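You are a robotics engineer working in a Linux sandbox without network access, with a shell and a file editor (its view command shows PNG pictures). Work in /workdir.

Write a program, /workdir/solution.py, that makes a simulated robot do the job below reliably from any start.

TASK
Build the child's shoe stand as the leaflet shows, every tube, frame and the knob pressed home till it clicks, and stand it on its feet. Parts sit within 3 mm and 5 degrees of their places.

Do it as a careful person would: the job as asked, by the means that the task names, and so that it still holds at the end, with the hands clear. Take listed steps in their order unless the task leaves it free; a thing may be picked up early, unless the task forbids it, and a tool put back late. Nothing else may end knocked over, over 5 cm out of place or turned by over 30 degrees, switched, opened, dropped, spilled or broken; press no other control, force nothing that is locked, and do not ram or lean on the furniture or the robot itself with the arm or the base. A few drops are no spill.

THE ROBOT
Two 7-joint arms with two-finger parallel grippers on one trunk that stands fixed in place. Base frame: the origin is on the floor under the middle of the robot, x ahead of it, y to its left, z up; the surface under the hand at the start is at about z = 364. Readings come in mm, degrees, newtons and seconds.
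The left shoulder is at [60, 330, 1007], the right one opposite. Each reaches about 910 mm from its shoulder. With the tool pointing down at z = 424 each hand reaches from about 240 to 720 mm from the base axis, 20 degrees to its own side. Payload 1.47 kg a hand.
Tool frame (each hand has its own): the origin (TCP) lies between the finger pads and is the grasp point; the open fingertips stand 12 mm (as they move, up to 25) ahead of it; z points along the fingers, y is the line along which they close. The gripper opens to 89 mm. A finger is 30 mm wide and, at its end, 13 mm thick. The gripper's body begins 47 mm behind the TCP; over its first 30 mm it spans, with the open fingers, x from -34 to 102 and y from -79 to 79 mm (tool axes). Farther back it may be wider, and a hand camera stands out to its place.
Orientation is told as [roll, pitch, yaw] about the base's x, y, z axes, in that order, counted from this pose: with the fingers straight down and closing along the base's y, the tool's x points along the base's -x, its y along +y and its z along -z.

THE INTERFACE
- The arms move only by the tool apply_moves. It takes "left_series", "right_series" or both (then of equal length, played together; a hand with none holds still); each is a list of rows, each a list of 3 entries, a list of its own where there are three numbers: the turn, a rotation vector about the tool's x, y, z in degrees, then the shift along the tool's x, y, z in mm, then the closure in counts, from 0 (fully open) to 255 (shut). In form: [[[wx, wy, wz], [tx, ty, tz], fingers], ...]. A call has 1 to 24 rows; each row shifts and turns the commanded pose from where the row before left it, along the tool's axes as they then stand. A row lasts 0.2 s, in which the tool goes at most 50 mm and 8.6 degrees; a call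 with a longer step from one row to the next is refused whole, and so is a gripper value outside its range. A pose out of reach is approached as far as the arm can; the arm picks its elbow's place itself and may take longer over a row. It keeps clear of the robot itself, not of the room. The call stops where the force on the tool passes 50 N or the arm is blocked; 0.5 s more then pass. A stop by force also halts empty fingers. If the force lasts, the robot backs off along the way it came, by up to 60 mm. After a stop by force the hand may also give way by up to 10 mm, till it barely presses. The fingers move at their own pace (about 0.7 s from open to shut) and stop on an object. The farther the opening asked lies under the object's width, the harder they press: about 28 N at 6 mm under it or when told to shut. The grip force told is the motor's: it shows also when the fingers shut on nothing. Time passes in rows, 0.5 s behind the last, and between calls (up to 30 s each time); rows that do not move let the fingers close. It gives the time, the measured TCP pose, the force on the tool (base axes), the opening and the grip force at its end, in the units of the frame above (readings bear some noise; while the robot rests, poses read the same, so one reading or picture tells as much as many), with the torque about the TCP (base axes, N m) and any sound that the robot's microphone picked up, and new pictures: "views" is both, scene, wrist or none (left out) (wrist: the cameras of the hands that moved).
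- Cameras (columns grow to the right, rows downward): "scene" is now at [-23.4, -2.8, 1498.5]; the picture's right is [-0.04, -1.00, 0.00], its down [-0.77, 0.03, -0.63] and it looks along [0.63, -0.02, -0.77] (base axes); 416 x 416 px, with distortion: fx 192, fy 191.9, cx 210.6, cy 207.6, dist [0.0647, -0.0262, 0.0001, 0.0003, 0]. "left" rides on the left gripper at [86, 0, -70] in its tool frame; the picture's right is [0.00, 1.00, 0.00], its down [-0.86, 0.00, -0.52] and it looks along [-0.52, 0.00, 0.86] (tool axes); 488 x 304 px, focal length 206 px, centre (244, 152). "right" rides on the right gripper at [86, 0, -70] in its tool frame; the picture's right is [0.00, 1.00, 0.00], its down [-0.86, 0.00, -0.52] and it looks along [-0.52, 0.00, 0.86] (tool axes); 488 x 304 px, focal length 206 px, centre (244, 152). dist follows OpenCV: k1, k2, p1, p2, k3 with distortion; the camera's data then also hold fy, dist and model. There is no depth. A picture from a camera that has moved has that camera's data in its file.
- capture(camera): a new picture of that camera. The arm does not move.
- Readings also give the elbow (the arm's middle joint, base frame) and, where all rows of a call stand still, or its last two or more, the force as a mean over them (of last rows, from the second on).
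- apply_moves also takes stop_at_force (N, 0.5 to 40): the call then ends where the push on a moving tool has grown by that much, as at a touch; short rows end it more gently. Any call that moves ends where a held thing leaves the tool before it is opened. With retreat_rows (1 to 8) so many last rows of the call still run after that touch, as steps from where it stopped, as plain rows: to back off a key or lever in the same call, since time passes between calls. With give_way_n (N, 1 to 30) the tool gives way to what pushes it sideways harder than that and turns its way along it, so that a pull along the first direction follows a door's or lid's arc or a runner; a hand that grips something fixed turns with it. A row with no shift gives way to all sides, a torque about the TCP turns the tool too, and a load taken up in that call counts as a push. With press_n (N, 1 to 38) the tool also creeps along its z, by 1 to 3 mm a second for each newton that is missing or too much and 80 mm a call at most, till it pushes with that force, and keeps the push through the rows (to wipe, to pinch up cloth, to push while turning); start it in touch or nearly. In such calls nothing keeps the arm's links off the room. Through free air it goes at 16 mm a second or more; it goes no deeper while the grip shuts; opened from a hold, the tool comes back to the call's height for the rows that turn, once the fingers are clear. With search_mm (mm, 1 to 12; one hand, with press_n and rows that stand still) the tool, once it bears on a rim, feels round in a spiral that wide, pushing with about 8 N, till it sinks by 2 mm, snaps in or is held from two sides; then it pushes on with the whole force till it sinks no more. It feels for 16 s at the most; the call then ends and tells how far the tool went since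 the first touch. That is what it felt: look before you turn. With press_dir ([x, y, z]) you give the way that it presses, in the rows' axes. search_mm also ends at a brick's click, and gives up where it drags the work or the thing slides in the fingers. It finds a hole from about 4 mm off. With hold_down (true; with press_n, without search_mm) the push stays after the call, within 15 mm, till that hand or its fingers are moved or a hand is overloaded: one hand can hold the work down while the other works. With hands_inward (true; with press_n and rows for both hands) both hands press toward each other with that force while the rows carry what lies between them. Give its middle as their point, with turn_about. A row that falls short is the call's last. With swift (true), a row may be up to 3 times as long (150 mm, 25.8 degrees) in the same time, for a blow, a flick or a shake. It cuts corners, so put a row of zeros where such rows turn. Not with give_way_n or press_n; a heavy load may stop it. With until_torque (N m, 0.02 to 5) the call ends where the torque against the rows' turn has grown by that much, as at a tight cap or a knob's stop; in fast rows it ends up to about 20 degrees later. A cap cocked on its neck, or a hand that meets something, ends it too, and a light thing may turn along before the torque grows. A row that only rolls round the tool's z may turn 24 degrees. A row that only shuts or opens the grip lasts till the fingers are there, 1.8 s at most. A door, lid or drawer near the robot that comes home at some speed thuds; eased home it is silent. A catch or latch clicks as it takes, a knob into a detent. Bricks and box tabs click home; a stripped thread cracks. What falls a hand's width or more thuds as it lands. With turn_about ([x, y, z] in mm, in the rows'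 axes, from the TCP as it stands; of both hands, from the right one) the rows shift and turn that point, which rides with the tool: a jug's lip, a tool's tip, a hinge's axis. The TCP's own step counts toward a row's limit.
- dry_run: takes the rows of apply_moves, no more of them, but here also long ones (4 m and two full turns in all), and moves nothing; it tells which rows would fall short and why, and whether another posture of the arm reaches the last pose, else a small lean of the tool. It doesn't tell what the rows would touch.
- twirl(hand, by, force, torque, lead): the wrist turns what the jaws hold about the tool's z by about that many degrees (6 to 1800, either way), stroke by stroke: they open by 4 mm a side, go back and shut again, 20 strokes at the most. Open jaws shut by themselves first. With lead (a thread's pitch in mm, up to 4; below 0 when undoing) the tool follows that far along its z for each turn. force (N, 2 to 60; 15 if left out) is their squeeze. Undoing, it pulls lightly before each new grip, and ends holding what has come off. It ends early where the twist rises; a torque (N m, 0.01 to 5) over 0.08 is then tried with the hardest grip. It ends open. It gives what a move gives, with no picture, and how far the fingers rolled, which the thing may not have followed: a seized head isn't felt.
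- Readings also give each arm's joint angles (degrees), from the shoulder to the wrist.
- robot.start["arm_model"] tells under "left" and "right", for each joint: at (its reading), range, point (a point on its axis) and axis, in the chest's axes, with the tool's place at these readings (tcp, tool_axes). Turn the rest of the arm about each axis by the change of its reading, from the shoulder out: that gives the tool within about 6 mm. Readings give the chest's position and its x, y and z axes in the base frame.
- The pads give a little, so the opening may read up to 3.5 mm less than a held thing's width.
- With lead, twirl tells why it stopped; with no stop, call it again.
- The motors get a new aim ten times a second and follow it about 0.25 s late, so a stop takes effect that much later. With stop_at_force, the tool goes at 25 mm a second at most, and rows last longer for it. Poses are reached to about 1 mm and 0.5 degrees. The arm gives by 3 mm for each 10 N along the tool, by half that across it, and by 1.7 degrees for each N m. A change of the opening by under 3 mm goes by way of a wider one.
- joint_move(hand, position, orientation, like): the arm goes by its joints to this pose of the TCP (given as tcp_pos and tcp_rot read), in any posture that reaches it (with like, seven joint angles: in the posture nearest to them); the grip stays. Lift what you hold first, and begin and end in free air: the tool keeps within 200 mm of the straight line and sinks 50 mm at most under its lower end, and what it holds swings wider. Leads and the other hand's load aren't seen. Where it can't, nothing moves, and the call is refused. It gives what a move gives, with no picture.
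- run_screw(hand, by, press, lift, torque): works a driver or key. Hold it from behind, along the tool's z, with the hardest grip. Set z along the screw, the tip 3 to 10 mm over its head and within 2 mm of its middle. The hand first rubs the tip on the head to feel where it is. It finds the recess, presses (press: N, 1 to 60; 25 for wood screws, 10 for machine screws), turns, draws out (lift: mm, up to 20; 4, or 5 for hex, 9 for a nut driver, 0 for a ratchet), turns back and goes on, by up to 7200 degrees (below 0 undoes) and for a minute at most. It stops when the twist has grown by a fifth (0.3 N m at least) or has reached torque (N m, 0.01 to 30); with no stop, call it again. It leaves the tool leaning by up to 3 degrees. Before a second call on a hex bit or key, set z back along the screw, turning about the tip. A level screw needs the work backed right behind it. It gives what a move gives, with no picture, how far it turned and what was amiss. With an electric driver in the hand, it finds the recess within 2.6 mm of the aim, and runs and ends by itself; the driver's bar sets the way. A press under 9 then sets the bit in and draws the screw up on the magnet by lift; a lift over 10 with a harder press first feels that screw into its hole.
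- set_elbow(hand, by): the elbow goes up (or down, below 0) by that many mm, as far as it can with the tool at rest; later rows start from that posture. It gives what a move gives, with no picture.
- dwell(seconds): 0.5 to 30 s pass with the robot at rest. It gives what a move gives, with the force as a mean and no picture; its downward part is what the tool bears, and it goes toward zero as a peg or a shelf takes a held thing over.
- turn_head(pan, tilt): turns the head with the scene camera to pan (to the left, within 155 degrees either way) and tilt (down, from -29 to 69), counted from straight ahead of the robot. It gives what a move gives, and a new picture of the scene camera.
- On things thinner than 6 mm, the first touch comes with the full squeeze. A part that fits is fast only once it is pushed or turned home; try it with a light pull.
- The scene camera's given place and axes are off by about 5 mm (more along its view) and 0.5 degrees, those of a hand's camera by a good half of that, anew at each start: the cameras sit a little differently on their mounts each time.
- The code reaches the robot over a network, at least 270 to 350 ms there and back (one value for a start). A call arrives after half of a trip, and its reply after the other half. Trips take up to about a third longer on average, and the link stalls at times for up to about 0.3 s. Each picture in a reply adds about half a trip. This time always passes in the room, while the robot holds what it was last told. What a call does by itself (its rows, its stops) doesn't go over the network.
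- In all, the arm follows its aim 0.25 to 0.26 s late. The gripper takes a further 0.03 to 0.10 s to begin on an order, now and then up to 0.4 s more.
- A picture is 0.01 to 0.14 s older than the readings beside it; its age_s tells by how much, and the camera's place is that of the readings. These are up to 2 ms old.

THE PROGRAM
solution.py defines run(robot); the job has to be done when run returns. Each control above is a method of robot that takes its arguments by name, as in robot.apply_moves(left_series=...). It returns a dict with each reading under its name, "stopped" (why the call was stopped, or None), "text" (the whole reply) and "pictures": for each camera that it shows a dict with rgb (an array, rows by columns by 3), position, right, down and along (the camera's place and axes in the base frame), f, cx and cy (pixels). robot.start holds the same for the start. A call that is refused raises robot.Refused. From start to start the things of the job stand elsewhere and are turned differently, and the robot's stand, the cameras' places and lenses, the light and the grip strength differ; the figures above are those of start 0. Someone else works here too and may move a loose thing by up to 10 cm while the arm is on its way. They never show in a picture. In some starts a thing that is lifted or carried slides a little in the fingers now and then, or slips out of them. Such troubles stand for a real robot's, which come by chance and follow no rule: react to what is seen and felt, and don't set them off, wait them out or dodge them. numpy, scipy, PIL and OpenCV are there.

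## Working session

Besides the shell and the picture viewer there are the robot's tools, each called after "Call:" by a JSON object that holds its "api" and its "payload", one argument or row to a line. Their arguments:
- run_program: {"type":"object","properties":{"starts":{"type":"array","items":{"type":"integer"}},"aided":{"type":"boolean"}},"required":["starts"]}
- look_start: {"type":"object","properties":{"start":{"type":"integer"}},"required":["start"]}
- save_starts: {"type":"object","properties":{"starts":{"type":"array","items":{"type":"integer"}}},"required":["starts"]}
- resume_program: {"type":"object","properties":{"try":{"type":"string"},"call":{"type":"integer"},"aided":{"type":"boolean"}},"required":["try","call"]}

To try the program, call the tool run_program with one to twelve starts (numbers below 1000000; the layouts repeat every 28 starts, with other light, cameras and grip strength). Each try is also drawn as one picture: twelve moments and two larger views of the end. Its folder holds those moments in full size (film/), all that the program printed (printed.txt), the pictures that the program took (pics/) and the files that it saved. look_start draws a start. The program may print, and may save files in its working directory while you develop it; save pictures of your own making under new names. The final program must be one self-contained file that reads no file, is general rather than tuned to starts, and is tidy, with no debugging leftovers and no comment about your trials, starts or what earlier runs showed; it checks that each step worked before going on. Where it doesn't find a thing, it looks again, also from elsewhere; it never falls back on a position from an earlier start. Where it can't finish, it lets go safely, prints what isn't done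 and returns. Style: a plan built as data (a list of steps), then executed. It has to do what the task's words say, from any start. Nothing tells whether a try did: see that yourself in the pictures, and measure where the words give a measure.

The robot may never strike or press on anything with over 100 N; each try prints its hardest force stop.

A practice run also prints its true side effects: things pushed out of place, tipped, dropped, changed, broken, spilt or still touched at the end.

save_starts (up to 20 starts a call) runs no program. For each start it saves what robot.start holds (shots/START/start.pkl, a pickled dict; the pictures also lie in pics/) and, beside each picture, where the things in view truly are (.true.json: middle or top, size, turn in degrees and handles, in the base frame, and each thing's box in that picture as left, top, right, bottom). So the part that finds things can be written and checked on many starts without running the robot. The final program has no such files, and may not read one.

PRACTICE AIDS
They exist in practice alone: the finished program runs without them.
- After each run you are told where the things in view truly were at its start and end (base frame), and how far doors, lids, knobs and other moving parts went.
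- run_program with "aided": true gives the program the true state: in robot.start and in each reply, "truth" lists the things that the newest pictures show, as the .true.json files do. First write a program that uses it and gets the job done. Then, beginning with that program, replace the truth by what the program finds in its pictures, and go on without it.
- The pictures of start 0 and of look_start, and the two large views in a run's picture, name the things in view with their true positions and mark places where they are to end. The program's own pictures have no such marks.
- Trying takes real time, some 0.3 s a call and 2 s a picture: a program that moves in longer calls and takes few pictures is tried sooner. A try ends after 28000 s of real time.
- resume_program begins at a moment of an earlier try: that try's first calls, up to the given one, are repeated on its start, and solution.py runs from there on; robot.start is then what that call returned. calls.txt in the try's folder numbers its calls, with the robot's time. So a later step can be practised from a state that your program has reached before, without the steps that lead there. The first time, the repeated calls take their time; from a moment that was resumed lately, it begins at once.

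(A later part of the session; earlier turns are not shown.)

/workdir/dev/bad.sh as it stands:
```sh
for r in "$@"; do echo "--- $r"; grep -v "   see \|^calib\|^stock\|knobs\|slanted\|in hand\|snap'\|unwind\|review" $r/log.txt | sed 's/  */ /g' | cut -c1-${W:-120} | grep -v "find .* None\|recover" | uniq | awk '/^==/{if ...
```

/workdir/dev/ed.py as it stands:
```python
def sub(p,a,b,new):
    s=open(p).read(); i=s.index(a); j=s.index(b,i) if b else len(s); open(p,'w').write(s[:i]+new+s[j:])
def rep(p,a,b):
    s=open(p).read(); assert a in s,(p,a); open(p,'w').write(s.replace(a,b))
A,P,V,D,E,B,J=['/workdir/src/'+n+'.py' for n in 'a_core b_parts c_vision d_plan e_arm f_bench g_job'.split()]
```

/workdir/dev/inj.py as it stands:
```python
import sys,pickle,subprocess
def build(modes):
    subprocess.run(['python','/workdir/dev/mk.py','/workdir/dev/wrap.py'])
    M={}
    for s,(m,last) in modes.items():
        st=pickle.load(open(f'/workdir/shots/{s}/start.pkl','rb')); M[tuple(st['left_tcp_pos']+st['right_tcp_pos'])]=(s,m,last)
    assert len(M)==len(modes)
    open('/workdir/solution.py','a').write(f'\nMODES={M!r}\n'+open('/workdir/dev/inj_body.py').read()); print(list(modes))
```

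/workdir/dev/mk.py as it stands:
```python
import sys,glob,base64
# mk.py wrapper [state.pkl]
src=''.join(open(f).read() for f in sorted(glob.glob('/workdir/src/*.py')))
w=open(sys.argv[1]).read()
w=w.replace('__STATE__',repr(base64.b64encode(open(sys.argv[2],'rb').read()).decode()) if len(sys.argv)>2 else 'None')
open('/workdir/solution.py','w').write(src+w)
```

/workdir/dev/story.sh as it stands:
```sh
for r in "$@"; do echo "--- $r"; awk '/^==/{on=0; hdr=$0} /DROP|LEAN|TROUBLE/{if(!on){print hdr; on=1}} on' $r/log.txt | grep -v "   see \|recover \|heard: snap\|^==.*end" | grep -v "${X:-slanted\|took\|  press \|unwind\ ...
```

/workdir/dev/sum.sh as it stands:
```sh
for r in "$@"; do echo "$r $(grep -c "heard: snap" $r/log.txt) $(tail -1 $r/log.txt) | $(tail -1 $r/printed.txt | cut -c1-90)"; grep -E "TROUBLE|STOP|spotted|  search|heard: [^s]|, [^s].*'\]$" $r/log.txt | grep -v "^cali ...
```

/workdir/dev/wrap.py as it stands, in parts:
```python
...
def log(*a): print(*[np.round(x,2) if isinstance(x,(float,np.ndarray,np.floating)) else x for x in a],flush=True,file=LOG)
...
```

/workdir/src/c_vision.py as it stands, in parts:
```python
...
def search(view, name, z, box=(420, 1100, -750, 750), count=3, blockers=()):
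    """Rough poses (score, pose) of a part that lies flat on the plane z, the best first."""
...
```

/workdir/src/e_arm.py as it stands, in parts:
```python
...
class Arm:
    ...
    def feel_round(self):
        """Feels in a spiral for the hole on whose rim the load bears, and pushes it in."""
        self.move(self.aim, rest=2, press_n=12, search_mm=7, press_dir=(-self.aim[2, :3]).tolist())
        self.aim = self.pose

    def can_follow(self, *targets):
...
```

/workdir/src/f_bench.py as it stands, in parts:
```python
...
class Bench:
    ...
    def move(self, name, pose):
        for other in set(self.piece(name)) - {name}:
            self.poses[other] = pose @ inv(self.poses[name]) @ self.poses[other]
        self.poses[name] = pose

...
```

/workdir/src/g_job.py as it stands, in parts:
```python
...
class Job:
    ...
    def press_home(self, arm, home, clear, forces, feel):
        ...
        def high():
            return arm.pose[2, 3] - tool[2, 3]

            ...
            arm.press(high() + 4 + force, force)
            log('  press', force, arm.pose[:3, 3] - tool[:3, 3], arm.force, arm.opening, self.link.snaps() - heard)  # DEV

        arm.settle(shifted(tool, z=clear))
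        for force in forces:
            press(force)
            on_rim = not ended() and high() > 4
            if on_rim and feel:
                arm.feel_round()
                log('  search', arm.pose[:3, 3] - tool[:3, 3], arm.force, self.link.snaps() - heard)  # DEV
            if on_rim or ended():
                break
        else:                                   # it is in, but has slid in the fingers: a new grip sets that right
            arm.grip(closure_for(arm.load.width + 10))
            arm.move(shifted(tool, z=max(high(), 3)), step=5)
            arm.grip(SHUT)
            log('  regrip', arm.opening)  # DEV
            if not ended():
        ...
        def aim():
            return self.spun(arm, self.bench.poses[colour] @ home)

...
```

Call:
{"api": "run_program", "payload": {
  "starts": [4,5,17,3000,3001,3002,3003,3004,3005,3006,3007,3008],
  "aided": true
}}

```text
start 4: the program ran to its end; ended at 632 s after 290 calls; force stops 0; side effects: none; picture: runs/030_start4/film.png
truly, at the start (base frame, mm): blue side frame middle [687.0, -67.0, 750.0], turned -88.0 degrees; shelf tube middle [675.0, 154.0, 815.0], turned -86.0 degrees; shelf tube middle [671.0, 201.0, 815.0], turned -86.0 degrees; shelf tube middle [668.0, 247.0, 815.0], turned -86.0 degrees; shelf tube middle [664.0, 294.0, 815.0], turned -86.0 degrees; handrail tube middle [661.0, 341.0, 815.0], turned -86.0 degrees; white middle frame middle [828.0, 178.0, 755.0], turned -88.0 degrees; shelf tube middle [663.0, -245.0, 815.0], turned -92.0 degrees; shelf tube middle [661.0, -292.0, 815.0], turned -92.0 degrees; shelf tube middle [660.0, -339.0, 815.0], turned -92.0 degrees; shelf tube middle [658.0, -386.0, 815.0], turned -92.0 degrees;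 handrail tube middle [657.0, -432.0, 815.0], turned -92.0 degrees; red side frame middle [842.0, -302.0, 755.0], turned -88.0 degrees; hanging knob middle [603.0, -432.0, 782.0], turned 146.0 degrees
truly, at the end (base frame, mm): blue side frame middle [632.0, -32.0, 750.0], turned 175.0 degrees; shelf tube middle [708.0, -86.0, 818.0], turned 78.0 degrees; shelf tube middle [716.0, 9.0, 818.0], turned 180.0 degrees; shelf tube middle [593.0, -77.0, 818.0], turned 85.0 degrees; shelf tube middle [601.0, 18.0, 818.0], turned 178.0 degrees; handrail tube middle [522.0, -23.0, 818.0], turned -115.0 degrees; white middle frame middle [828.0, 178.0, 755.0], turned -88.0 degrees; shelf tube middle [663.0, -245.0, 815.0], turned -92.0 degrees; shelf tube middle [661.0, -292.0, 815.0], turned -92.0 degrees; shelf tube middle [660.0, -339.0, 815.0], turned -92.0 degrees; shelf tube middle [658.0, -386.0, 815.0], turned -92.0 degrees; handrail tube middle [657.0, -432.0, 815.0], turned -92.0 degrees; red side frame middle [842.0, -302.0, 755.0], turned -88.0 degrees; hanging knob middle [603.0, -432.0, 782.0], turned 146.0 degrees; parts board middle [638.0, 245.0, 753.0], turned -86.0 degrees; parts board middle [630.0, -338.0, 753.0], turned -92.0 degrees
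The shoe stand is built and stands on its feet.

start 5: the program ran to its end; ended at 656 s after 328 calls; force stops 0; side effects: none; picture: runs/030_start5/film.png
truly, at the start (base frame, mm): blue side frame middle [675.0, -51.0, 750.0], turned -93.0 degrees; shelf tube middle [648.0, 134.0, 815.0], turned -84.0 degrees; shelf tube middle [643.0, 181.0, 815.0], turned -84.0 degrees; shelf tube middle [639.0, 228.0, 815.0], turned -84.0 degrees; shelf tube middle [634.0, 274.0, 815.0], turned -84.0 degrees; handrail tube middle [629.0, 321.0, 815.0], turned -84.0 degrees; white middle frame middle [835.0, 181.0, 755.0], turned -93.0 degrees; shelf tube middle [660.0, -231.0, 815.0], turned -90.0 degrees; shelf tube middle [660.0, -278.0, 815.0], turned -90.0 degrees; shelf tube middle [660.0, -325.0, 815.0], turned -90.0 degrees; shelf tube middle [660.0, -372.0, 815.0], turned -90.0 degrees; handrail tube middle [660.0, -419.0, 815.0], turned -90.0 degrees; red side frame middle [826.0, -342.0, 755.0], turned 71.0 degrees; hanging knob middle [597.0, -419.0, 782.0], turned 46.0 degrees
truly, at the end (base frame, mm): blue side frame middle [683.0, -55.0, 750.0], turned 177.0 degrees; shelf tube middle [760.0, -107.0, 818.0], turned 176.0 degrees; shelf tube middle [765.0, -11.0, 818.0], turned -178.0 degrees; shelf tube middle [645.0, -101.0, 818.0], turned 172.0 degrees; shelf tube middle [650.0, -5.0, 818.0], turned 178.0 degrees; handrail tube middle [573.0, -49.0, 818.0], turned -129.0 degrees; white middle frame middle [683.0, -55.0, 891.0], turned 177.0 degrees; shelf tube middle [765.0, -11.0, 964.0], turned -127.0 degrees; shelf tube middle [760.0, -107.0, 964.0], turned 45.0 degrees; shelf tube middle [650.0, -5.0, 964.0], turned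 33.0 degrees; shelf tube middle [645.0, -101.0, 964.0], turned -129.0 degrees; handrail tube middle [573.0, -49.0, 964.0], turned -61.0 degrees; red side frame middle [826.0, -342.0, 755.0], turned 71.0 degrees; hanging knob middle [597.0, -419.0, 782.0], turned 46.0 degrees; parts board middle [609.0, 225.0, 753.0], turned -84.0 degrees; parts board middle [630.0, -325.0, 753.0], turned -90.0 degrees
The shoe stand is built and stands on its feet.

start 17: the program ran to its end; ended at 659 s after 340 calls; force stops 0; side effects: none; picture: runs/030_start17/film.png
truly, at the start (base frame, mm): blue side frame middle [722.0, 105.0, 750.0], turned -94.0 degrees; shelf tube middle [699.0, 298.0, 815.0], turned -97.0 degrees; shelf tube middle [705.0, 344.0, 815.0], turned -97.0 degrees; shelf tube middle [710.0, 391.0, 815.0], turned -97.0 degrees; shelf tube middle [716.0, 438.0, 815.0], turned -97.0 degrees; handrail tube middle [722.0, 484.0, 815.0], turned -97.0 degrees; white middle frame middle [887.0, 334.0, 755.0], turned -94.0 degrees; shelf tube middle [710.0, -81.0, 815.0], turned -90.0 degrees; shelf tube middle [710.0, -128.0, 815.0], turned -90.0 degrees; shelf tube middle [710.0, -175.0, 815.0], turned -90.0 degrees; shelf tube middle [710.0, -222.0, 815.0], turned -90.0 degrees; handrail tube middle [710.0, -269.0, 815.0], turned -90.0 degrees; red side frame middle [852.0, -145.0, 755.0], turned -94.0 degrees; hanging knob middle [664.0, -81.0, 782.0], turned 155.0 degrees; parts board middle [681.0, 395.0, 753.0], turned -97.0 degrees
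truly, at the end (base frame, mm): blue side frame middle [691.0, 97.0, 750.0], turned -179.0 degrees; shelf tube middle [772.0, 50.0, 818.0], turned -174.0 degrees; shelf tube middle [770.0, 146.0, 818.0], turned -98.0 degrees; shelf tube middle [657.0, 48.0, 818.0], turned -179.0 degrees; shelf tube middle [655.0, 144.0, 818.0], turned -168.0 degrees; handrail tube middle [581.0, 94.0, 818.0], turned -115.0 degrees; white middle frame middle [691.0, 97.0, 891.0], turned -179.0 degrees; shelf tube middle [770.0, 146.0, 964.0], turned 164.0 degrees; shelf tube middle [772.0, 50.0, 964.0], turned -2.0 degrees; shelf tube middle [655.0, 144.0, 964.0], turned -114.0 degrees; shelf tube middle [657.0, 48.0, 964.0], turned -141.0 degrees; handrail tube middle [710.0, -269.0, 815.0], turned -90.0 degrees; red side frame middle [852.0, -145.0, 755.0], turned -94.0 degrees; hanging knob middle [664.0, -81.0, 782.0], turned 155.0 degrees; parts board middle [680.0, -175.0, 753.0], turned -90.0 degrees
The shoe stand is built and stands on its feet.

start 3000: the program ran to its end; ended at 622 s after 335 calls; force stops 0; side effects: none; picture: runs/030_start3000/film.png
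truly, at the start (base frame, mm): blue side frame middle [687.0, -67.0, 750.0], turned -88.0 degrees; shelf tube middle [675.0, 154.0, 815.0], turned -86.0 degrees; shelf tube middle [671.0, 201.0, 815.0], turned -86.0 degrees; shelf tube middle [668.0, 247.0, 815.0], turned -86.0 degrees; shelf tube middle [664.0, 294.0, 815.0], turned -86.0 degrees; handrail tube middle [661.0, 341.0, 815.0], turned -86.0 degrees; white middle frame middle [828.0, 178.0, 755.0], turned -88.0 degrees; shelf tube middle [663.0, -245.0, 815.0], turned -92.0 degrees; shelf tube middle [661.0, -292.0, 815.0], turned -92.0 degrees; shelf tube middle [660.0, -339.0, 815.0], turned -92.0 degrees; shelf tube middle [658.0, -386.0, 815.0], turned -92.0 degrees; handrail tube middle [657.0, -432.0, 815.0], turned -92.0 degrees; red side frame middle [842.0, -302.0, 755.0], turned -88.0 degrees; hanging knob middle [603.0, -432.0, 782.0], turned 146.0 degrees
truly, at the end (base frame, mm): blue side frame middle [569.0, -51.0, 865.0], turned -74.0 degrees; shelf tube middle [637.0, -99.0, 785.0], turned 89.0 degrees; shelf tube middle [638.0, -3.0, 785.0], turned -90.0 degrees; shelf tube middle [637.0, -99.0, 900.0], turned 89.0 degrees; shelf tube middle [638.0, -3.0, 900.0], turned -86.0 degrees; handrail tube middle [637.0, -51.0, 975.0], turned -90.0 degrees; white middle frame middle [711.0, -52.0, 865.0], turned 59.0 degrees; shelf tube middle [784.0, -4.0, 785.0], turned -90.0 degrees; shelf tube middle [783.0, -100.0, 785.0], turned -90.0 degrees; shelf tube middle [784.0, -4.0, 900.0], turned -90.0 degrees; shelf tube middle [783.0, -100.0, 900.0], turned -90.0 degrees; handrail tube middle [784.0, -52.0, 975.0], turned -90.0 degrees; red side frame middle [856.0, -53.0, 865.0],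 turned 12.0 degrees; parts board middle [630.0, -338.0, 753.0], turned -92.0 degrees
The shoe stand is built and stands on its feet.

start 3001: the program ran to its end; ended at 565 s after 304 calls; force stops 0; side effects: none; picture: runs/030_start3001/film.png
truly, at the start (base frame, mm): blue side frame middle [675.0, -51.0, 750.0], turned -93.0 degrees; shelf tube middle [648.0, 134.0, 815.0], turned -84.0 degrees; shelf tube middle [643.0, 181.0, 815.0], turned -84.0 degrees; shelf tube middle [639.0, 228.0, 815.0], turned -84.0 degrees; shelf tube middle [634.0, 274.0, 815.0], turned -84.0 degrees; handrail tube middle [629.0, 321.0, 815.0], turned -84.0 degrees; white middle frame middle [835.0, 181.0, 755.0], turned -93.0 degrees; shelf tube middle [660.0, -231.0, 815.0], turned -90.0 degrees; shelf tube middle [660.0, -278.0, 815.0], turned -90.0 degrees; shelf tube middle [660.0, -325.0, 815.0], turned -90.0 degrees; shelf tube middle [660.0, -372.0, 815.0], turned -90.0 degrees; handrail tube middle [660.0, -419.0, 815.0], turned -90.0 degrees; red side frame middle [826.0, -342.0, 755.0], turned 71.0 degrees; hanging knob middle [597.0, -419.0, 782.0], turned 46.0 degrees
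truly, at the end (base frame, mm): blue side frame middle [573.0, -52.0, 865.0], turned 75.0 degrees; shelf tube middle [641.0, -99.0, 785.0], turned 88.0 degrees; shelf tube middle [640.0, -3.0, 785.0], turned -89.0 degrees; shelf tube middle [641.0, -99.0, 900.0], turned 90.0 degrees; shelf tube middle [640.0, -3.0, 900.0], turned -87.0 degrees; handrail tube middle [641.0, -51.0, 975.0], turned -89.0 degrees; white middle frame middle [714.0, -50.0, 865.0], turned -54.0 degrees; shelf tube middle [787.0, -1.0, 785.0], turned -89.0 degrees; shelf tube middle [788.0, -97.0, 785.0], turned -89.0 degrees; shelf tube middle [787.0, -1.0, 900.0], turned -89.0 degrees; shelf tube middle [788.0, -97.0, 900.0], turned -89.0 degrees; handrail tube middle [787.0, -49.0, 975.0], turned -89.0 degrees; red side frame middle [860.0, -49.0, 865.0], turned -13.0 degrees; parts board middle [630.0, -325.0, 753.0], turned -90.0 degrees
The shoe stand is built and stands on its feet.

start 3002: the program ran to its end; ended at 547 s after 289 calls; force stops 0; side effects: none; picture: runs/030_start3002/film.png
truly, at the start (base frame, mm): blue side frame middle [673.0, 6.0, 750.0], turned -90.0 degrees; shelf tube middle [662.0, 183.0, 815.0], turned -92.0 degrees; shelf tube middle [664.0, 229.0, 815.0], turned -92.0 degrees; shelf tube middle [666.0, 276.0, 815.0], turned -92.0 degrees; shelf tube middle [668.0, 323.0, 815.0], turned -92.0 degrees; handrail tube middle [670.0, 370.0, 815.0], turned -92.0 degrees; white middle frame middle [820.0, 247.0, 755.0], turned -90.0 degrees; shelf tube middle [660.0, -181.0, 815.0], turned -90.0 degrees; shelf tube middle [660.0, -228.0, 815.0], turned -90.0 degrees; shelf tube middle [660.0, -275.0, 815.0], turned -90.0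 degrees; shelf tube middle [660.0, -322.0, 815.0], turned -90.0 degrees; handrail tube middle [660.0, -369.0, 815.0], turned -90.0 degrees; red side frame middle [823.0, -233.0, 755.0], turned -90.0 degrees; hanging knob middle [591.0, -298.0, 782.0], turned 74.0 degrees; parts board middle [630.0, -275.0, 753.0], turned -90.0 degrees; parts board middle [636.0, 278.0, 753.0], turned -92.0 degrees
truly, at the end (base frame, mm): blue side frame middle [568.0, -5.0, 865.0], turned 178.0 degrees; shelf tube middle [636.0, -52.0, 785.0], turned -89.0 degrees; shelf tube middle [635.0, 44.0, 785.0], turned -89.0 degrees; handrail tube middle [636.0, -4.0, 975.0], turned -90.0 degrees; white middle frame middle [709.0, -4.0, 865.0], turned 115.0 degrees; shelf tube middle [782.0, 44.0, 785.0], turned -91.0 degrees; red side frame middle [854.0, -3.0, 865.0], turned -102.0 degrees; parts board middle [630.0, -275.0, 753.0], turned -90.0 degrees; parts board middle [636.0, 278.0, 753.0], turned -92.0 degrees
The shoe stand is built and stands on its feet.

start 3003: the program ran to its end; ended at 601 s after 334 calls; force stops 0; side effects: none; picture: runs/030_start3003/film.png
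truly, at the start (base frame, mm): blue side frame middle [677.0, -9.0, 750.0], turned -87.0 degrees; shelf tube middle [622.0, 177.0, 815.0], turned -96.0 degrees; shelf tube middle [626.0, 223.0, 815.0], turned -96.0 degrees; shelf tube middle [631.0, 270.0, 815.0], turned -96.0 degrees; shelf tube middle [636.0, 317.0, 815.0], turned -96.0 degrees; handrail tube middle [641.0, 364.0, 815.0], turned -96.0 degrees; white middle frame middle [817.0, 309.0, 755.0], turned 102.0 degrees; shelf tube middle [660.0, -181.0, 815.0], turned -90.0 degrees; shelf tube middle [660.0, -228.0, 815.0], turned -90.0 degrees; shelf tube middle [660.0, -275.0, 815.0], turned -90.0 degrees; shelf tube middle [660.0, -322.0, 815.0], turned -90.0 degrees; handrail tube middle [660.0, -369.0, 815.0], turned -90.0 degrees; red side frame middle [840.0, -350.0, 755.0], turned -96.0 degrees; hanging knob middle [606.0, -272.0, 782.0], turned -4.0 degrees
truly, at the end (base frame, mm): blue side frame middle [574.0, 2.0, 865.0], turned 74.0 degrees; shelf tube middle [641.0, -47.0, 785.0], turned -89.0 degrees; shelf tube middle [642.0, 49.0, 785.0], turned -90.0 degrees; shelf tube middle [642.0, -47.0, 900.0], turned 85.0 degrees; shelf tube middle [642.0, 49.0, 900.0], turned -90.0 degrees; handrail tube middle [642.0, 1.0, 975.0], turned -90.0 degrees; white middle frame middle [715.0, 0.0, 865.0], turned 59.0 degrees; shelf tube middle [788.0, 48.0, 785.0], turned -103.0 degrees; shelf tube middle [788.0, -48.0, 785.0], turned -90.0 degrees; shelf tube middle [788.0, 48.0, 900.0], turned -90.0 degrees; shelf tube middle [788.0, -48.0, 900.0], turned -90.0 degrees; handrail tube middle [788.0, 0.0, 975.0], turned -90.0 degrees; red side frame middle [861.0, -1.0, 865.0], turned -18.0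 degrees; hanging knob middle [879.0, -1.0, 975.0], turned 90.0 degrees; parts board middle [602.0, 273.0, 753.0], turned -96.0 degrees; parts board middle [630.0, -275.0, 753.0], turned -90.0 degrees
The shoe stand is built and stands on its feet.

start 3004: the program ran to its end; ended at 697 s after 357 calls; force stops 0; side effects: none; picture: runs/030_start3004/film.png
truly, at the start (base frame, mm): blue side frame middle [617.0, 24.0, 750.0], turned 88.0 degrees; shelf tube middle [624.0, 200.0, 815.0], turned -98.0 degrees; shelf tube middle [630.0, 247.0, 815.0], turned -98.0 degrees; shelf tube middle [637.0, 293.0, 815.0], turned -98.0 degrees; shelf tube middle [644.0, 340.0, 815.0], turned -98.0 degrees; handrail tube middle [651.0, 386.0, 815.0], turned -98.0 degrees; white middle frame middle [840.0, 191.0, 755.0], turned 97.0 degrees; shelf tube middle [660.0, -168.0, 815.0], turned -85.0 degrees; shelf tube middle [664.0, -215.0, 815.0], turned -85.0 degrees; shelf tube middle [668.0, -262.0, 815.0], turned -85.0 degrees; shelf tube middle [672.0, -309.0, 815.0], turned -85.0 degrees; handrail tube middle [676.0, -355.0, 815.0], turned -85.0 degrees; red side frame middle [808.0, -235.0, 755.0], turned -90.0 degrees; hanging knob middle [628.0, -258.0, 782.0], turned -179.0 degrees
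truly, at the end (base frame, mm): blue side frame middle [573.0, -34.0, 865.0], turned 75.0 degrees; shelf tube middle [641.0, -81.0, 785.0], turned 90.0 degrees; shelf tube middle [641.0, 15.0, 785.0], turned 90.0 degrees; shelf tube middle [642.0, -81.0, 900.0], turned 90.0 degrees; shelf tube middle [641.0, 15.0, 900.0], turned 90.0 degrees; handrail tube middle [641.0, -33.0, 975.0], turned -90.0 degrees; white middle frame middle [714.0, -33.0, 865.0], turned -68.0 degrees; shelf tube middle [787.0, 16.0, 785.0], turned -90.0 degrees; shelf tube middle [788.0, -80.0, 785.0], turned -90.0 degrees; shelf tube middle [787.0, 16.0, 900.0], turned -90.0 degrees; shelf tube middle [788.0, -80.0, 900.0], turned -90.0 degrees; handrail tube middle [787.0, -32.0, 975.0], turned -90.0 degrees; red side frame middle [860.0, -32.0, 865.0], turned 8.0 degrees; hanging knob middle [879.0, -32.0, 975.0], turned 90.0 degrees; parts board middle [607.0, 298.0, 753.0], turned -98.0 degrees; parts board middle [638.0, -265.0, 753.0], turned -85.0 degrees
The shoe stand is built and stands on its feet.

start 3005: the program ran to its end; ended at 645 s after 341 calls; force stops 0; side effects: kidrack tube10 on the floor; picture: runs/030_start3005/film.png
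truly, at the start (base frame, mm): blue side frame middle [691.0, -96.0, 750.0], turned -88.0 degrees; shelf tube middle [658.0, 83.0, 815.0], turned -91.0 degrees; shelf tube middle [659.0, 130.0, 815.0], turned -91.0 degrees; shelf tube middle [660.0, 177.0, 815.0], turned -91.0 degrees; shelf tube middle [661.0, 224.0, 815.0], turned -91.0 degrees; handrail tube middle [662.0, 271.0, 815.0], turned -91.0 degrees; white middle frame middle [830.0, 150.0, 755.0], turned -88.0 degrees; shelf tube middle [673.0, -270.0, 815.0], turned -92.0 degrees; shelf tube middle [671.0, -317.0, 815.0], turned -92.0 degrees; shelf tube middle [669.0, -364.0, 815.0], turned -92.0 degrees; shelf tube middle [668.0, -411.0, 815.0], turned -92.0 degrees; handrail tube middle [666.0, -458.0, 815.0], turned -92.0 degrees; red side frame middle [847.0, -330.0, 755.0], turned -88.0 degrees; hanging knob middle [621.0, -302.0, 782.0], turned -141.0 degrees; parts board middle [630.0, 177.0, 753.0], turned -91.0 degrees
truly, at the end (base frame, mm): blue side frame middle [656.0, -79.0, 750.0], turned 179.0 degrees; shelf tube middle [735.0, -129.0, 818.0], turned 175.0 degrees; shelf tube middle [737.0, -33.0, 818.0], turned -180.0 degrees; shelf tube middle [620.0, -126.0, 818.0], turned 171.0 degrees; shelf tube middle [622.0, -30.0, 818.0], turned 177.0 degrees; handrail tube middle [546.0, -77.0, 818.0], turned -130.0 degrees; white middle frame middle [656.0, -79.0, 891.0], turned 179.0 degrees; shelf tube middle [737.0, -33.0, 964.0], turned -127.0 degrees; shelf tube middle [735.0, -129.0, 964.0], turned -134.0 degrees; shelf tube middle [622.0, -30.0, 964.0], turned -123.0 degrees; shelf tube middle [620.0, -126.0, 964.0], turned -131.0 degrees; handrail tube middle [284.0, -89.0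, 33.0], turned -109.0 degrees; red side frame middle [847.0, -330.0, 755.0], turned -88.0 degrees; hanging knob middle [621.0, -302.0, 782.0], turned -141.0 degrees; parts board middle [640.0, -363.0, 753.0], turned -92.0 degrees
Stopped: a handrail tube was not found. Not done: press a handrail tube into the white frame; press the red frame on; press the knob on; stand it on its feet.

start 3006: the program ran to its end; ended at 624 s after 330 calls; force stops 0; side effects: none; picture: runs/030_start3006/film.png
truly, at the start (base frame, mm): blue side frame middle [660.0, 5.0, 750.0], turned -90.0 degrees; shelf tube middle [651.0, 186.0, 815.0], turned -94.0 degrees; shelf tube middle [654.0, 233.0, 815.0], turned -94.0 degrees; shelf tube middle [657.0, 280.0, 815.0], turned -94.0 degrees; shelf tube middle [660.0, 327.0, 815.0], turned -94.0 degrees; handrail tube middle [663.0, 374.0, 815.0], turned -94.0 degrees; white middle frame middle [835.0, 283.0, 755.0], turned 86.0 degrees; shelf tube middle [677.0, -175.0, 815.0], turned -92.0 degrees; shelf tube middle [675.0, -222.0, 815.0], turned -92.0 degrees; shelf tube middle [674.0, -269.0, 815.0], turned -92.0 degrees; shelf tube middle [672.0, -316.0, 815.0], turned -92.0 degrees; handrail tube middle [671.0, -363.0, 815.0], turned -92.0 degrees; red side frame middle [808.0, -235.0, 755.0], turned -90.0 degrees; hanging knob middle [632.0, -333.0, 782.0], turned 56.0 degrees
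truly, at the end (base frame, mm): blue side frame middle [567.0, 12.0, 865.0], turned 79.0 degrees; shelf tube middle [635.0, -36.0, 785.0], turned 88.0 degrees; shelf tube middle [635.0, 60.0, 785.0], turned -89.0 degrees; shelf tube middle [635.0, -36.0, 900.0], turned 87.0 degrees; shelf tube middle [635.0, 60.0, 900.0], turned -89.0 degrees; handrail tube middle [635.0, 12.0, 975.0], turned -90.0 degrees; white middle frame middle [708.0, 12.0, 865.0], turned 60.0 degrees; shelf tube middle [781.0, -36.0, 785.0], turned -90.0 degrees; shelf tube middle [781.0, 60.0, 900.0], turned -90.0 degrees; shelf tube middle [781.0, -36.0, 900.0], turned -90.0 degrees; handrail tube middle [781.0, 12.0, 975.0], turned -90.0 degrees; red side frame middle [854.0, 12.0, 865.0], turned -61.0 degrees; hanging knob middle [872.0, 12.0, 975.0], turned 90.0 degrees; parts board middle [627.0, 282.0, 753.0], turned -93.0 degrees; parts board middle [644.0, -268.0, 753.0], turned -92.0 degrees
The shoe stand is built and stands on its feet.

start 3007: the program ran to its end; ended at 584 s after 305 calls; force stops 0; side effects: none; picture: runs/030_start3007/film.png
truly, at the start (base frame, mm): blue side frame middle [665.0, -12.0, 750.0], turned -89.0 degrees; shelf tube middle [666.0, 190.0, 815.0], turned -88.0 degrees; shelf tube middle [665.0, 237.0, 815.0], turned -88.0 degrees; shelf tube middle [664.0, 284.0, 815.0], turned -88.0 degrees; shelf tube middle [662.0, 331.0, 815.0], turned -88.0 degrees; handrail tube middle [661.0, 378.0, 815.0], turned -88.0 degrees; white middle frame middle [807.0, 232.0, 755.0], turned -89.0 degrees; shelf tube middle [660.0, -181.0, 815.0], turned -90.0 degrees; shelf tube middle [660.0, -228.0, 815.0], turned -90.0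 degrees; shelf tube middle [660.0, -275.0, 815.0], turned -90.0 degrees; shelf tube middle [660.0, -322.0, 815.0], turned -90.0 degrees; handrail tube middle [660.0, -369.0, 815.0], turned -90.0 degrees; red side frame middle [819.0, -248.0, 755.0], turned -89.0 degrees; hanging knob middle [584.0, -170.0, 782.0], turned 85.0 degrees; parts board middle [634.0, 284.0, 753.0], turned -88.0 degrees
truly, at the end (base frame, mm): blue side frame middle [571.0, -4.0, 865.0], turned -110.0 degrees; shelf tube middle [639.0, -52.0, 785.0], turned -89.0 degrees; shelf tube middle [639.0, 44.0, 785.0], turned -89.0 degrees; shelf tube middle [639.0, -52.0, 900.0], turned 89.0 degrees; shelf tube middle [639.0, 44.0, 900.0], turned -89.0 degrees; handrail tube middle [639.0, -4.0, 975.0], turned -90.0 degrees; white middle frame middle [712.0, -3.0, 865.0], turned -110.0 degrees; shelf tube middle [785.0, 45.0, 785.0], turned -92.0 degrees; shelf tube middle [785.0, 45.0, 900.0], turned -90.0 degrees; shelf tube middle [785.0, -51.0, 900.0], turned -90.0 degrees; handrail tube middle [785.0, -3.0, 975.0], turned -90.0 degrees; red side frame middle [858.0, -2.0, 865.0], turned 101.0 degrees; hanging knob middle [876.0, -2.0, 975.0], turned 90.0 degrees; parts board middle [634.0, 284.0, 753.0], turned -88.0 degrees; parts board middle [630.0, -275.0, 753.0], turned -90.0 degrees
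The shoe stand is built and stands on its feet.

start 3008: the program ran to its end; ended at 556 s after 297 calls; force stops 0; side effects: none; picture: runs/030_start3008/film.png
truly, at the start (base frame, mm): blue side frame middle [686.0, 11.0, 750.0], turned -95.0 degrees; shelf tube middle [674.0, 204.0, 815.0], turned -87.0 degrees; shelf tube middle [672.0, 251.0, 815.0], turned -87.0 degrees; shelf tube middle [670.0, 298.0, 815.0], turned -87.0 degrees; shelf tube middle [667.0, 345.0, 815.0], turned -87.0 degrees; handrail tube middle [665.0, 392.0, 815.0], turned -87.0 degrees; white middle frame middle [852.0, 239.0, 755.0], turned -95.0 degrees; shelf tube middle [669.0, -178.0, 815.0], turned -93.0 degrees; shelf tube middle [667.0, -225.0, 815.0], turned -93.0 degrees; shelf tube middle [664.0, -272.0, 815.0], turned -93.0 degrees; shelf tube middle [661.0, -319.0, 815.0], turned -93.0 degrees; handrail tube middle [659.0, -366.0, 815.0], turned -93.0 degrees; red side frame middle [815.0, -240.0, 755.0], turned -95.0 degrees; hanging knob middle [598.0, -258.0, 782.0], turned -128.0 degrees
truly, at the end (base frame, mm): blue side frame middle [566.0, 4.0, 865.0], turned 92.0 degrees; shelf tube middle [634.0, -44.0, 785.0], turned -89.0 degrees; shelf tube middle [634.0, 52.0, 785.0], turned -90.0 degrees; shelf tube middle [634.0, -44.0, 900.0], turned 89.0 degrees; shelf tube middle [634.0, 52.0, 900.0], turned -89.0 degrees; handrail tube middle [634.0, 4.0, 975.0], turned -90.0 degrees; white middle frame middle [707.0, 4.0, 865.0], turned 102.0 degrees; shelf tube middle [780.0, -44.0, 785.0], turned -90.0 degrees; shelf tube middle [780.0, 52.0, 900.0], turned -90.0 degrees; shelf tube middle [780.0, -44.0, 900.0], turned -90.0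 degrees; handrail tube middle [780.0, 4.0, 975.0], turned -90.0 degrees; red side frame middle [853.0, 4.0, 865.0], turned -96.0 degrees; hanging knob middle [872.0, 4.0, 975.0], turned -90.0 degrees; parts board middle [640.0, 297.0, 753.0], turned -87.0 degrees; parts board middle [634.0, -270.0, 753.0], turned -93.0 degrees
The shoe stand is built and stands on its feet.
```

```bash
cd /workdir; W=130 N=6 bash dev/sum.sh runs/030_start3*; grep -h "gauge" runs/030_start{4,5,17}/log.txt | cut -c1-16 | tr '\n' ' '; echo; grep -c TROUBLE runs/030_start{4,5,17}/log.txt; W=150 bash dev/story.sh runs/030_start3005 | head -20
```

```text
runs/030_start3000 13 end 335 582 | The shoe stand is built and stands on its feet.
      TROUBLE 204 a shelf tube slipped from the fingers
         spotted knob 36 1.0 [48.95 28.85 -0.  ]
runs/030_start3001 13 end 304 539 | The shoe stand is built and stands on its feet.
         spotted red 372 0.8 [77.21  6.28  0.18]
runs/030_start3002 13 end 289 503 | The shoe stand is built and stands on its feet.
runs/030_start3003 13 end 334 545 | The shoe stand is built and stands on its feet.
      TROUBLE 278 the right hand did not get hold of the knob
runs/030_start3004 13 end 357 664 | The shoe stand is built and stands on its feet.
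         # 281 STOP stopped in row 3 (right hand): it sank and bears again, or is held from two sides; the commanded pose is now the mea
        search [ 3.37 -1.81  1.23] [ 0.2 -0.5  1.2] 0
         # 289 STOP stopped in row 3 (right hand): it sank and bears again, or is held from two sides; the commanded pose is now the mea
        search [ 1.57 -5.44  1.63] [-0.2  0.7  1.3] 0
         # 295 STOP stopped in row 3 (right hand): it sank and bears again, or is held from two sides; the commanded pose is now the mea
        search [ 2.13 -4.34  0.85] [ 1.2 -0.2  1.4] 0
runs/030_start3005 10 end 341 613 | Stopped: a handrail tube was not found. Not done: press a handrail tube into the white fra
         # 215 ['heard: thud, thud']
         # 215 STOP stopped in row 13 (right hand): the held thing left the tool; the commanded pose is now the measured one
      TROUBLE 215 a handrail tube slipped from the fingers
      TROUBLE 339 a handrail tube was not found
runs/030_start3006 13 end 330 588 | The shoe stand is built and stands on its feet.
      TROUBLE 146 the white frame slipped from the fingers
runs/030_start3007 13 end 305 541 | The shoe stand is built and stands on its feet.
runs/030_start3008 13 end 297 521 | The shoe stand is built and stands on its feet.
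  gauge -10.47 [   gauge -2.48 [-   gauge -12.64 [   gauge -0.25 [-   gauge -11.09 [   gauge -11.7 [0   gauge -4.03 [-   gauge -10.25 [   gauge 44.05 [    gauge -7.76 [0 
runs/030_start4/log.txt:6
runs/030_start5/log.txt:4
runs/030_start17/log.txt:4
--- runs/030_start3005
== 12 press a handrail tube into the white frame call 207 t 399.9 356
TROUBLE 215 a handrail tube slipped from the fingers
TROUBLE 339 a handrail tube was not found
end 341 613
```

```bash
cd /workdir && cat > dev/nat.py <<'EOF'
import glob,re,os
rows=[];tot=0
for d in sorted(glob.glob('/workdir/runs/0[1-9]*')):
    if not os.path.exists(d+'/log.txt'): continue
    L=open(d+'/log.txt').read().split('\n')
    step=None;inj=False;ev=[]
    for l in L:
        if l.startswith('=='): step=int(l.split()[1]); inj=False; first=True
        if re.search('DROP|LEAN|PIVOT',l): inj=True
        if l.startswith('TROUBLE') and not inj and first:
            first=False; ev.append([step,l[8:70]])
        if l.startswith('  recover') and ev and len(ev[-1])==2 and ev[-1][0]==step: ev[-1].append(re.sub(' +',' ',l[10:])[:42])
    steps=[int(l.split()[1]) for l in L if l.startswith('==')]
    p=open(d+'/printed.txt').read() if os.path.exists(d+'/printed.txt') else ''
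    for e in ev:
        fail=('Stopped' in p and e[0]==steps[-1])
        if 'slip' in e[1] or fail: print(d[14:],e[0],'FAIL' if fail else 'ok',re.sub('from the fingers|the |a ','',e[1]),*e[2:])
EOF
python dev/nat.py | awk '$1>="018"' | sort -k2,2n | cut -c1-130
```

```text
025_start2806 None ok 119 handrail tube slipped  handrail 0.0 [583.91 4.74 921.26 180. -25.
020_start50030 1 ok 43 blue frame slipped  blue 0.0 [ 630.13 -20.06 819.5 -179.8 -20.
023_start700049 3 ok 75 shelf tube slipped  shelf 0.0 [729.6 56.84 919.68 179.9 -24.8 
019_start1008 4 ok 94 shelf tube slipped  shelf 0.0 [610.87 -48.29 920.09 179.6 -24.
024_start2827 4 ok 90 shelf tube slipped  shelf 0.0 [645.8 -85.04 921.12 180. -25.1 
020_start50028 6 ok 248 handrail tube slipped  handrail 0.1 [ 545.51 134.6 922.38 -179.7 
023_start700050 6 ok 123 handrail tube slipped  handrail 0.1 [535.73 -4.04 924.95 180. -24
023_start700052 7 ok 141 white frame slipped  white 0.0 [818.14 388.66 943.29 179.8 -19.
024_start2817 7 ok 135 white frame slipped  white 0.0 [ 878.19 299.81 886.68 -179.8 -4
027_start12 7 ok 138 white frame slipped  white 0.3 [ 846.92 204.63 879.57 -179.9 -3
030_start3006 7 ok 146 white frame slipped  white 0.1 [756.24 270.07 842.1 179.7 -25.1
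019_start1012 9 ok 172 shelf tube slipped  shelf 0.0 [ 662.21 -291.31 920.2 179.9 -24
026_start9 10 ok 255 shelf tube slipped  shelf 0.0 [ 671.02 -363.04 922.11 -179.8 -
030_start3000 10 ok 204 shelf tube slipped  shelf 0.1 [ 658.38 -335.98 922.52 -179.9 -
019_start1008 11 FAIL 215 no tube is left within reach
019_start1012 11 FAIL 206 no tube is left within reach
024_start2827 11 ok 256 shelf tube slipped  shelf 0.4 [ 647.47 -91.58 1070.47 -179.4 -
030_start3005 12 FAIL 215 handrail tube slipped  handrail 0.0 [ 545.6 -77.9 1064.89 179.7 -
019_start1015 13 FAIL 252 right arm did not get there (out of reach) red 11.9 [ 602.87 3.8 1184.4 -179.5 -25.1 
019_start50028 14 FAIL 296 knob did not click home knob 26.8 [ 514.86 81.79 1094.03 179.7 -20
022_start50037 14 FAIL 313 knob did not click home knob 26.3 [ 521.44 -25.09 1089.15 179.7 -1
023_start700046 15 FAIL 559 hand did not get hold of handrail red 0.0 [535.32 9.45 929.91 -0.3 -59.7 178
023_start700050 15 FAIL 704 red frame slipped  red 5.3 [ 755.33 -2.55 1068.61 -169.7 -35.
023_start700052 15 FAIL 437 hand did not get hold of handrail red 0.0 [ 528.94 38.67 931.47 0. -59.8 -17
```

```bash
cd /workdir && for s in 3003 3004; do awk '/^== 14/{on=1} /^== 15/{on=0} on' runs/030_start$s/log.txt | sed 's/  */ /g' | cut -c1-150; done; grep "^{" runs/030_start300[34]/log.txt | sed 's/.*knob/knob/' | cut -c1-60
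```

```text
== 14 press the knob on call 269 t 482.2 426
 see knob 34 0.94 [ 0.12 -0.28 -0. ]
 took knob 0.0 [ 1.53 -0.02 -0.32 0.39 0. 0.02]
TROUBLE 278 the right hand did not get hold of the knob
 see knob 0 0 [0. 0. 0.]
knobs [([610.0, -327.0, 782.0], 36, 1.0, 0), ([609.0, -328.0, 782.0], 36, 1.0, 0), ([610.0, -326.0, 782.0], 35, 0.97, 0)]
 find knob [ 606.82 -272.57 782. ] [ 609.81 -327.15 767. -0. -0. -0. ] 36 1.0
 see knob 36 1.0 [ 1.02 -0.88 -0. ]
 took knob 27.7 [-1.68 -1.02 -2.02 -0.26 0. -0.1 ]
 see red 429 0.88 [ 0.47 -0.41 0.23]
 # 306 ['heard: snap']
 press 10 [ 0.71 -1.21 0.27] [0.3 0.3 0.4] 27.7 1
== 14 press the knob on call 260 t 489.4 443
 see knob 35 0.97 [ 0.33 -0.25 -0. ]
 took knob 27.3 [ 0.93 -0.58 -0.06 -0.1 0.3 -0. ]
 see red 431 0.95 [ 0.19 -0.84 0.21]
 press 10 [ 0.82 1.48 12.04] [ 0.5 -0.8 1.3] 26.8 0
 see red 430 0.94 [ 0.3 0.03 -0.02]
 press 10 [-0.03 0.09 12.03] [ 0. -0.3 1.3] 26.8 0
 # 281 STOP stopped in row 3 (right hand): it sank and bears again, or is held from two sides; the commanded pose is now the measured one
 search [ 3.37 -1.81 1.23] [ 0.2 -0.5 1.2] 0
 see red 464 0.99 [ 0.27 0.03 -0.47]
 press 10 [ 0.07 0.26 12.43] [ 0.3 -0.4 0.2] 26.8 0
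 # 289 STOP stopped in row 3 (right hand): it sank and bears again, or is held from two sides; the commanded pose is now the measured one
 search [ 1.57 -5.44 1.63] [-0.2 0.7 1.3] 0
 see red 427 0.94 [5.29 0.46 1.84]
 press 10 [ 0.23 0.66 11.65] [ 0.6 -1.4 1.2] 26.8 0
 # 295 STOP stopped in row 3 (right hand): it sank and bears again, or is held from two sides; the commanded pose is now the measured one
 search [ 2.13 -4.34 0.85] [ 1.2 -0.2 1.4] 0
 see red 465 0.98 [1.89 0.04 0.39]
 press 10 [ 0.63 -1.01 12.93] [ 0.6 -1.5 0.7] 26.8 0
 search [ 1.23 5.99 12.43] [-3.4 -0.3 6.8] 0
 see red 452 0.93 [ 4.59 7.86 -7.87]
 see red 464 0.93 [-0.22 0.09 -0.05]
 press 10 [ 0.11 0.52 11.48] [-1.3 -0.2 2. ] 26.4 0
 # 311 STOP stopped in row 3 (right hand): it sank and bears again, or is held from two sides; the commanded pose is now the measured one
 search [ 1.61 -1.68 0.68] [-0.2 -0.5 1.3] 0
TROUBLE 312 the knob did not click home
 recover knob 26.4 [ 521.38 -43.16 1100.31 179.6 -28.7 32.5 ]
 see knob 33 0.92 [-5.2 6.52 -0. ]
 took knob 27.3 [ 0.16 1.25 -1.65 0.22 -0.1 -0.05]
 see red 449 0.92 [-4.64 0.82 -1.5 ]
 # 333 ['heard: snap']
 press 10 [ 0.08 -0.61 0.44] [0.5 0.5 1. ] 27.3 1
knob': [606.7, -272.3, 767.0, -0.0]} 512.0 968.0 (-542.0, 54
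knob': [629.4, -259.1, 767.0, 0.0]} 512.0 956.0 (-536.0, 548
```

```bash
cd /workdir && cat > /tmp/e2.py <<'EOF'
import sys; sys.path.insert(0,'/workdir/dev')
from ed import *
rep(E,'''and pushes it in."""
        self.move(self.aim, rest=2, press_n=12, search_mm=7, press_dir=(-self.aim[2, :3]).tolist())
        self.aim = self.pose
''','''and pushes it in. Returns whether it sank."""
        stopped = self.move(self.aim, rest=2, press_n=12, search_mm=7, press_dir=(-self.aim[2, :3]).tolist())
        self.aim = self.pose
        return "it sank" in (stopped or "")
''')
rep(J,'''                arm.feel_round()
''','''                on_rim = not arm.feel_round() or high() > 4
''')
from inj import *
build({s:({1:'d',7:'d',13:'d',15:'d'} if s%2 else {7:'d',13:'d',15:'d'},15) for s in range(408,420)})
EOF
python /tmp/e2.py; grep -h "STOP" runs/0*/log.txt | sed 's/.*STOP stopped in row [0-9]* ([a-z]* hand)//' | cut -c1-110 | sed 's/[0-9.]\+/N/g' | sort | uniq -c | sort -rn | head
```

```text
[408, 409, 410, 411, 412, 413, 414, 415, 416, 417, 418, 419]
     67 : it sank and bears again, or is held from two sides; the commanded pose is now the measured one
     53 : the arm was blocked (forearm on something outside); the commanded pose is now the measured one
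     26 : the arm was blocked (hand on something outside); the commanded pose is now the measured one
     22 : the held thing left the tool; the commanded pose is now the measured one
      2 : the force on the tool passed its limit at N N (the readings are from after the stop); the commanded pose is
      1 : the arm was blocked; the commanded pose is now the measured one
```

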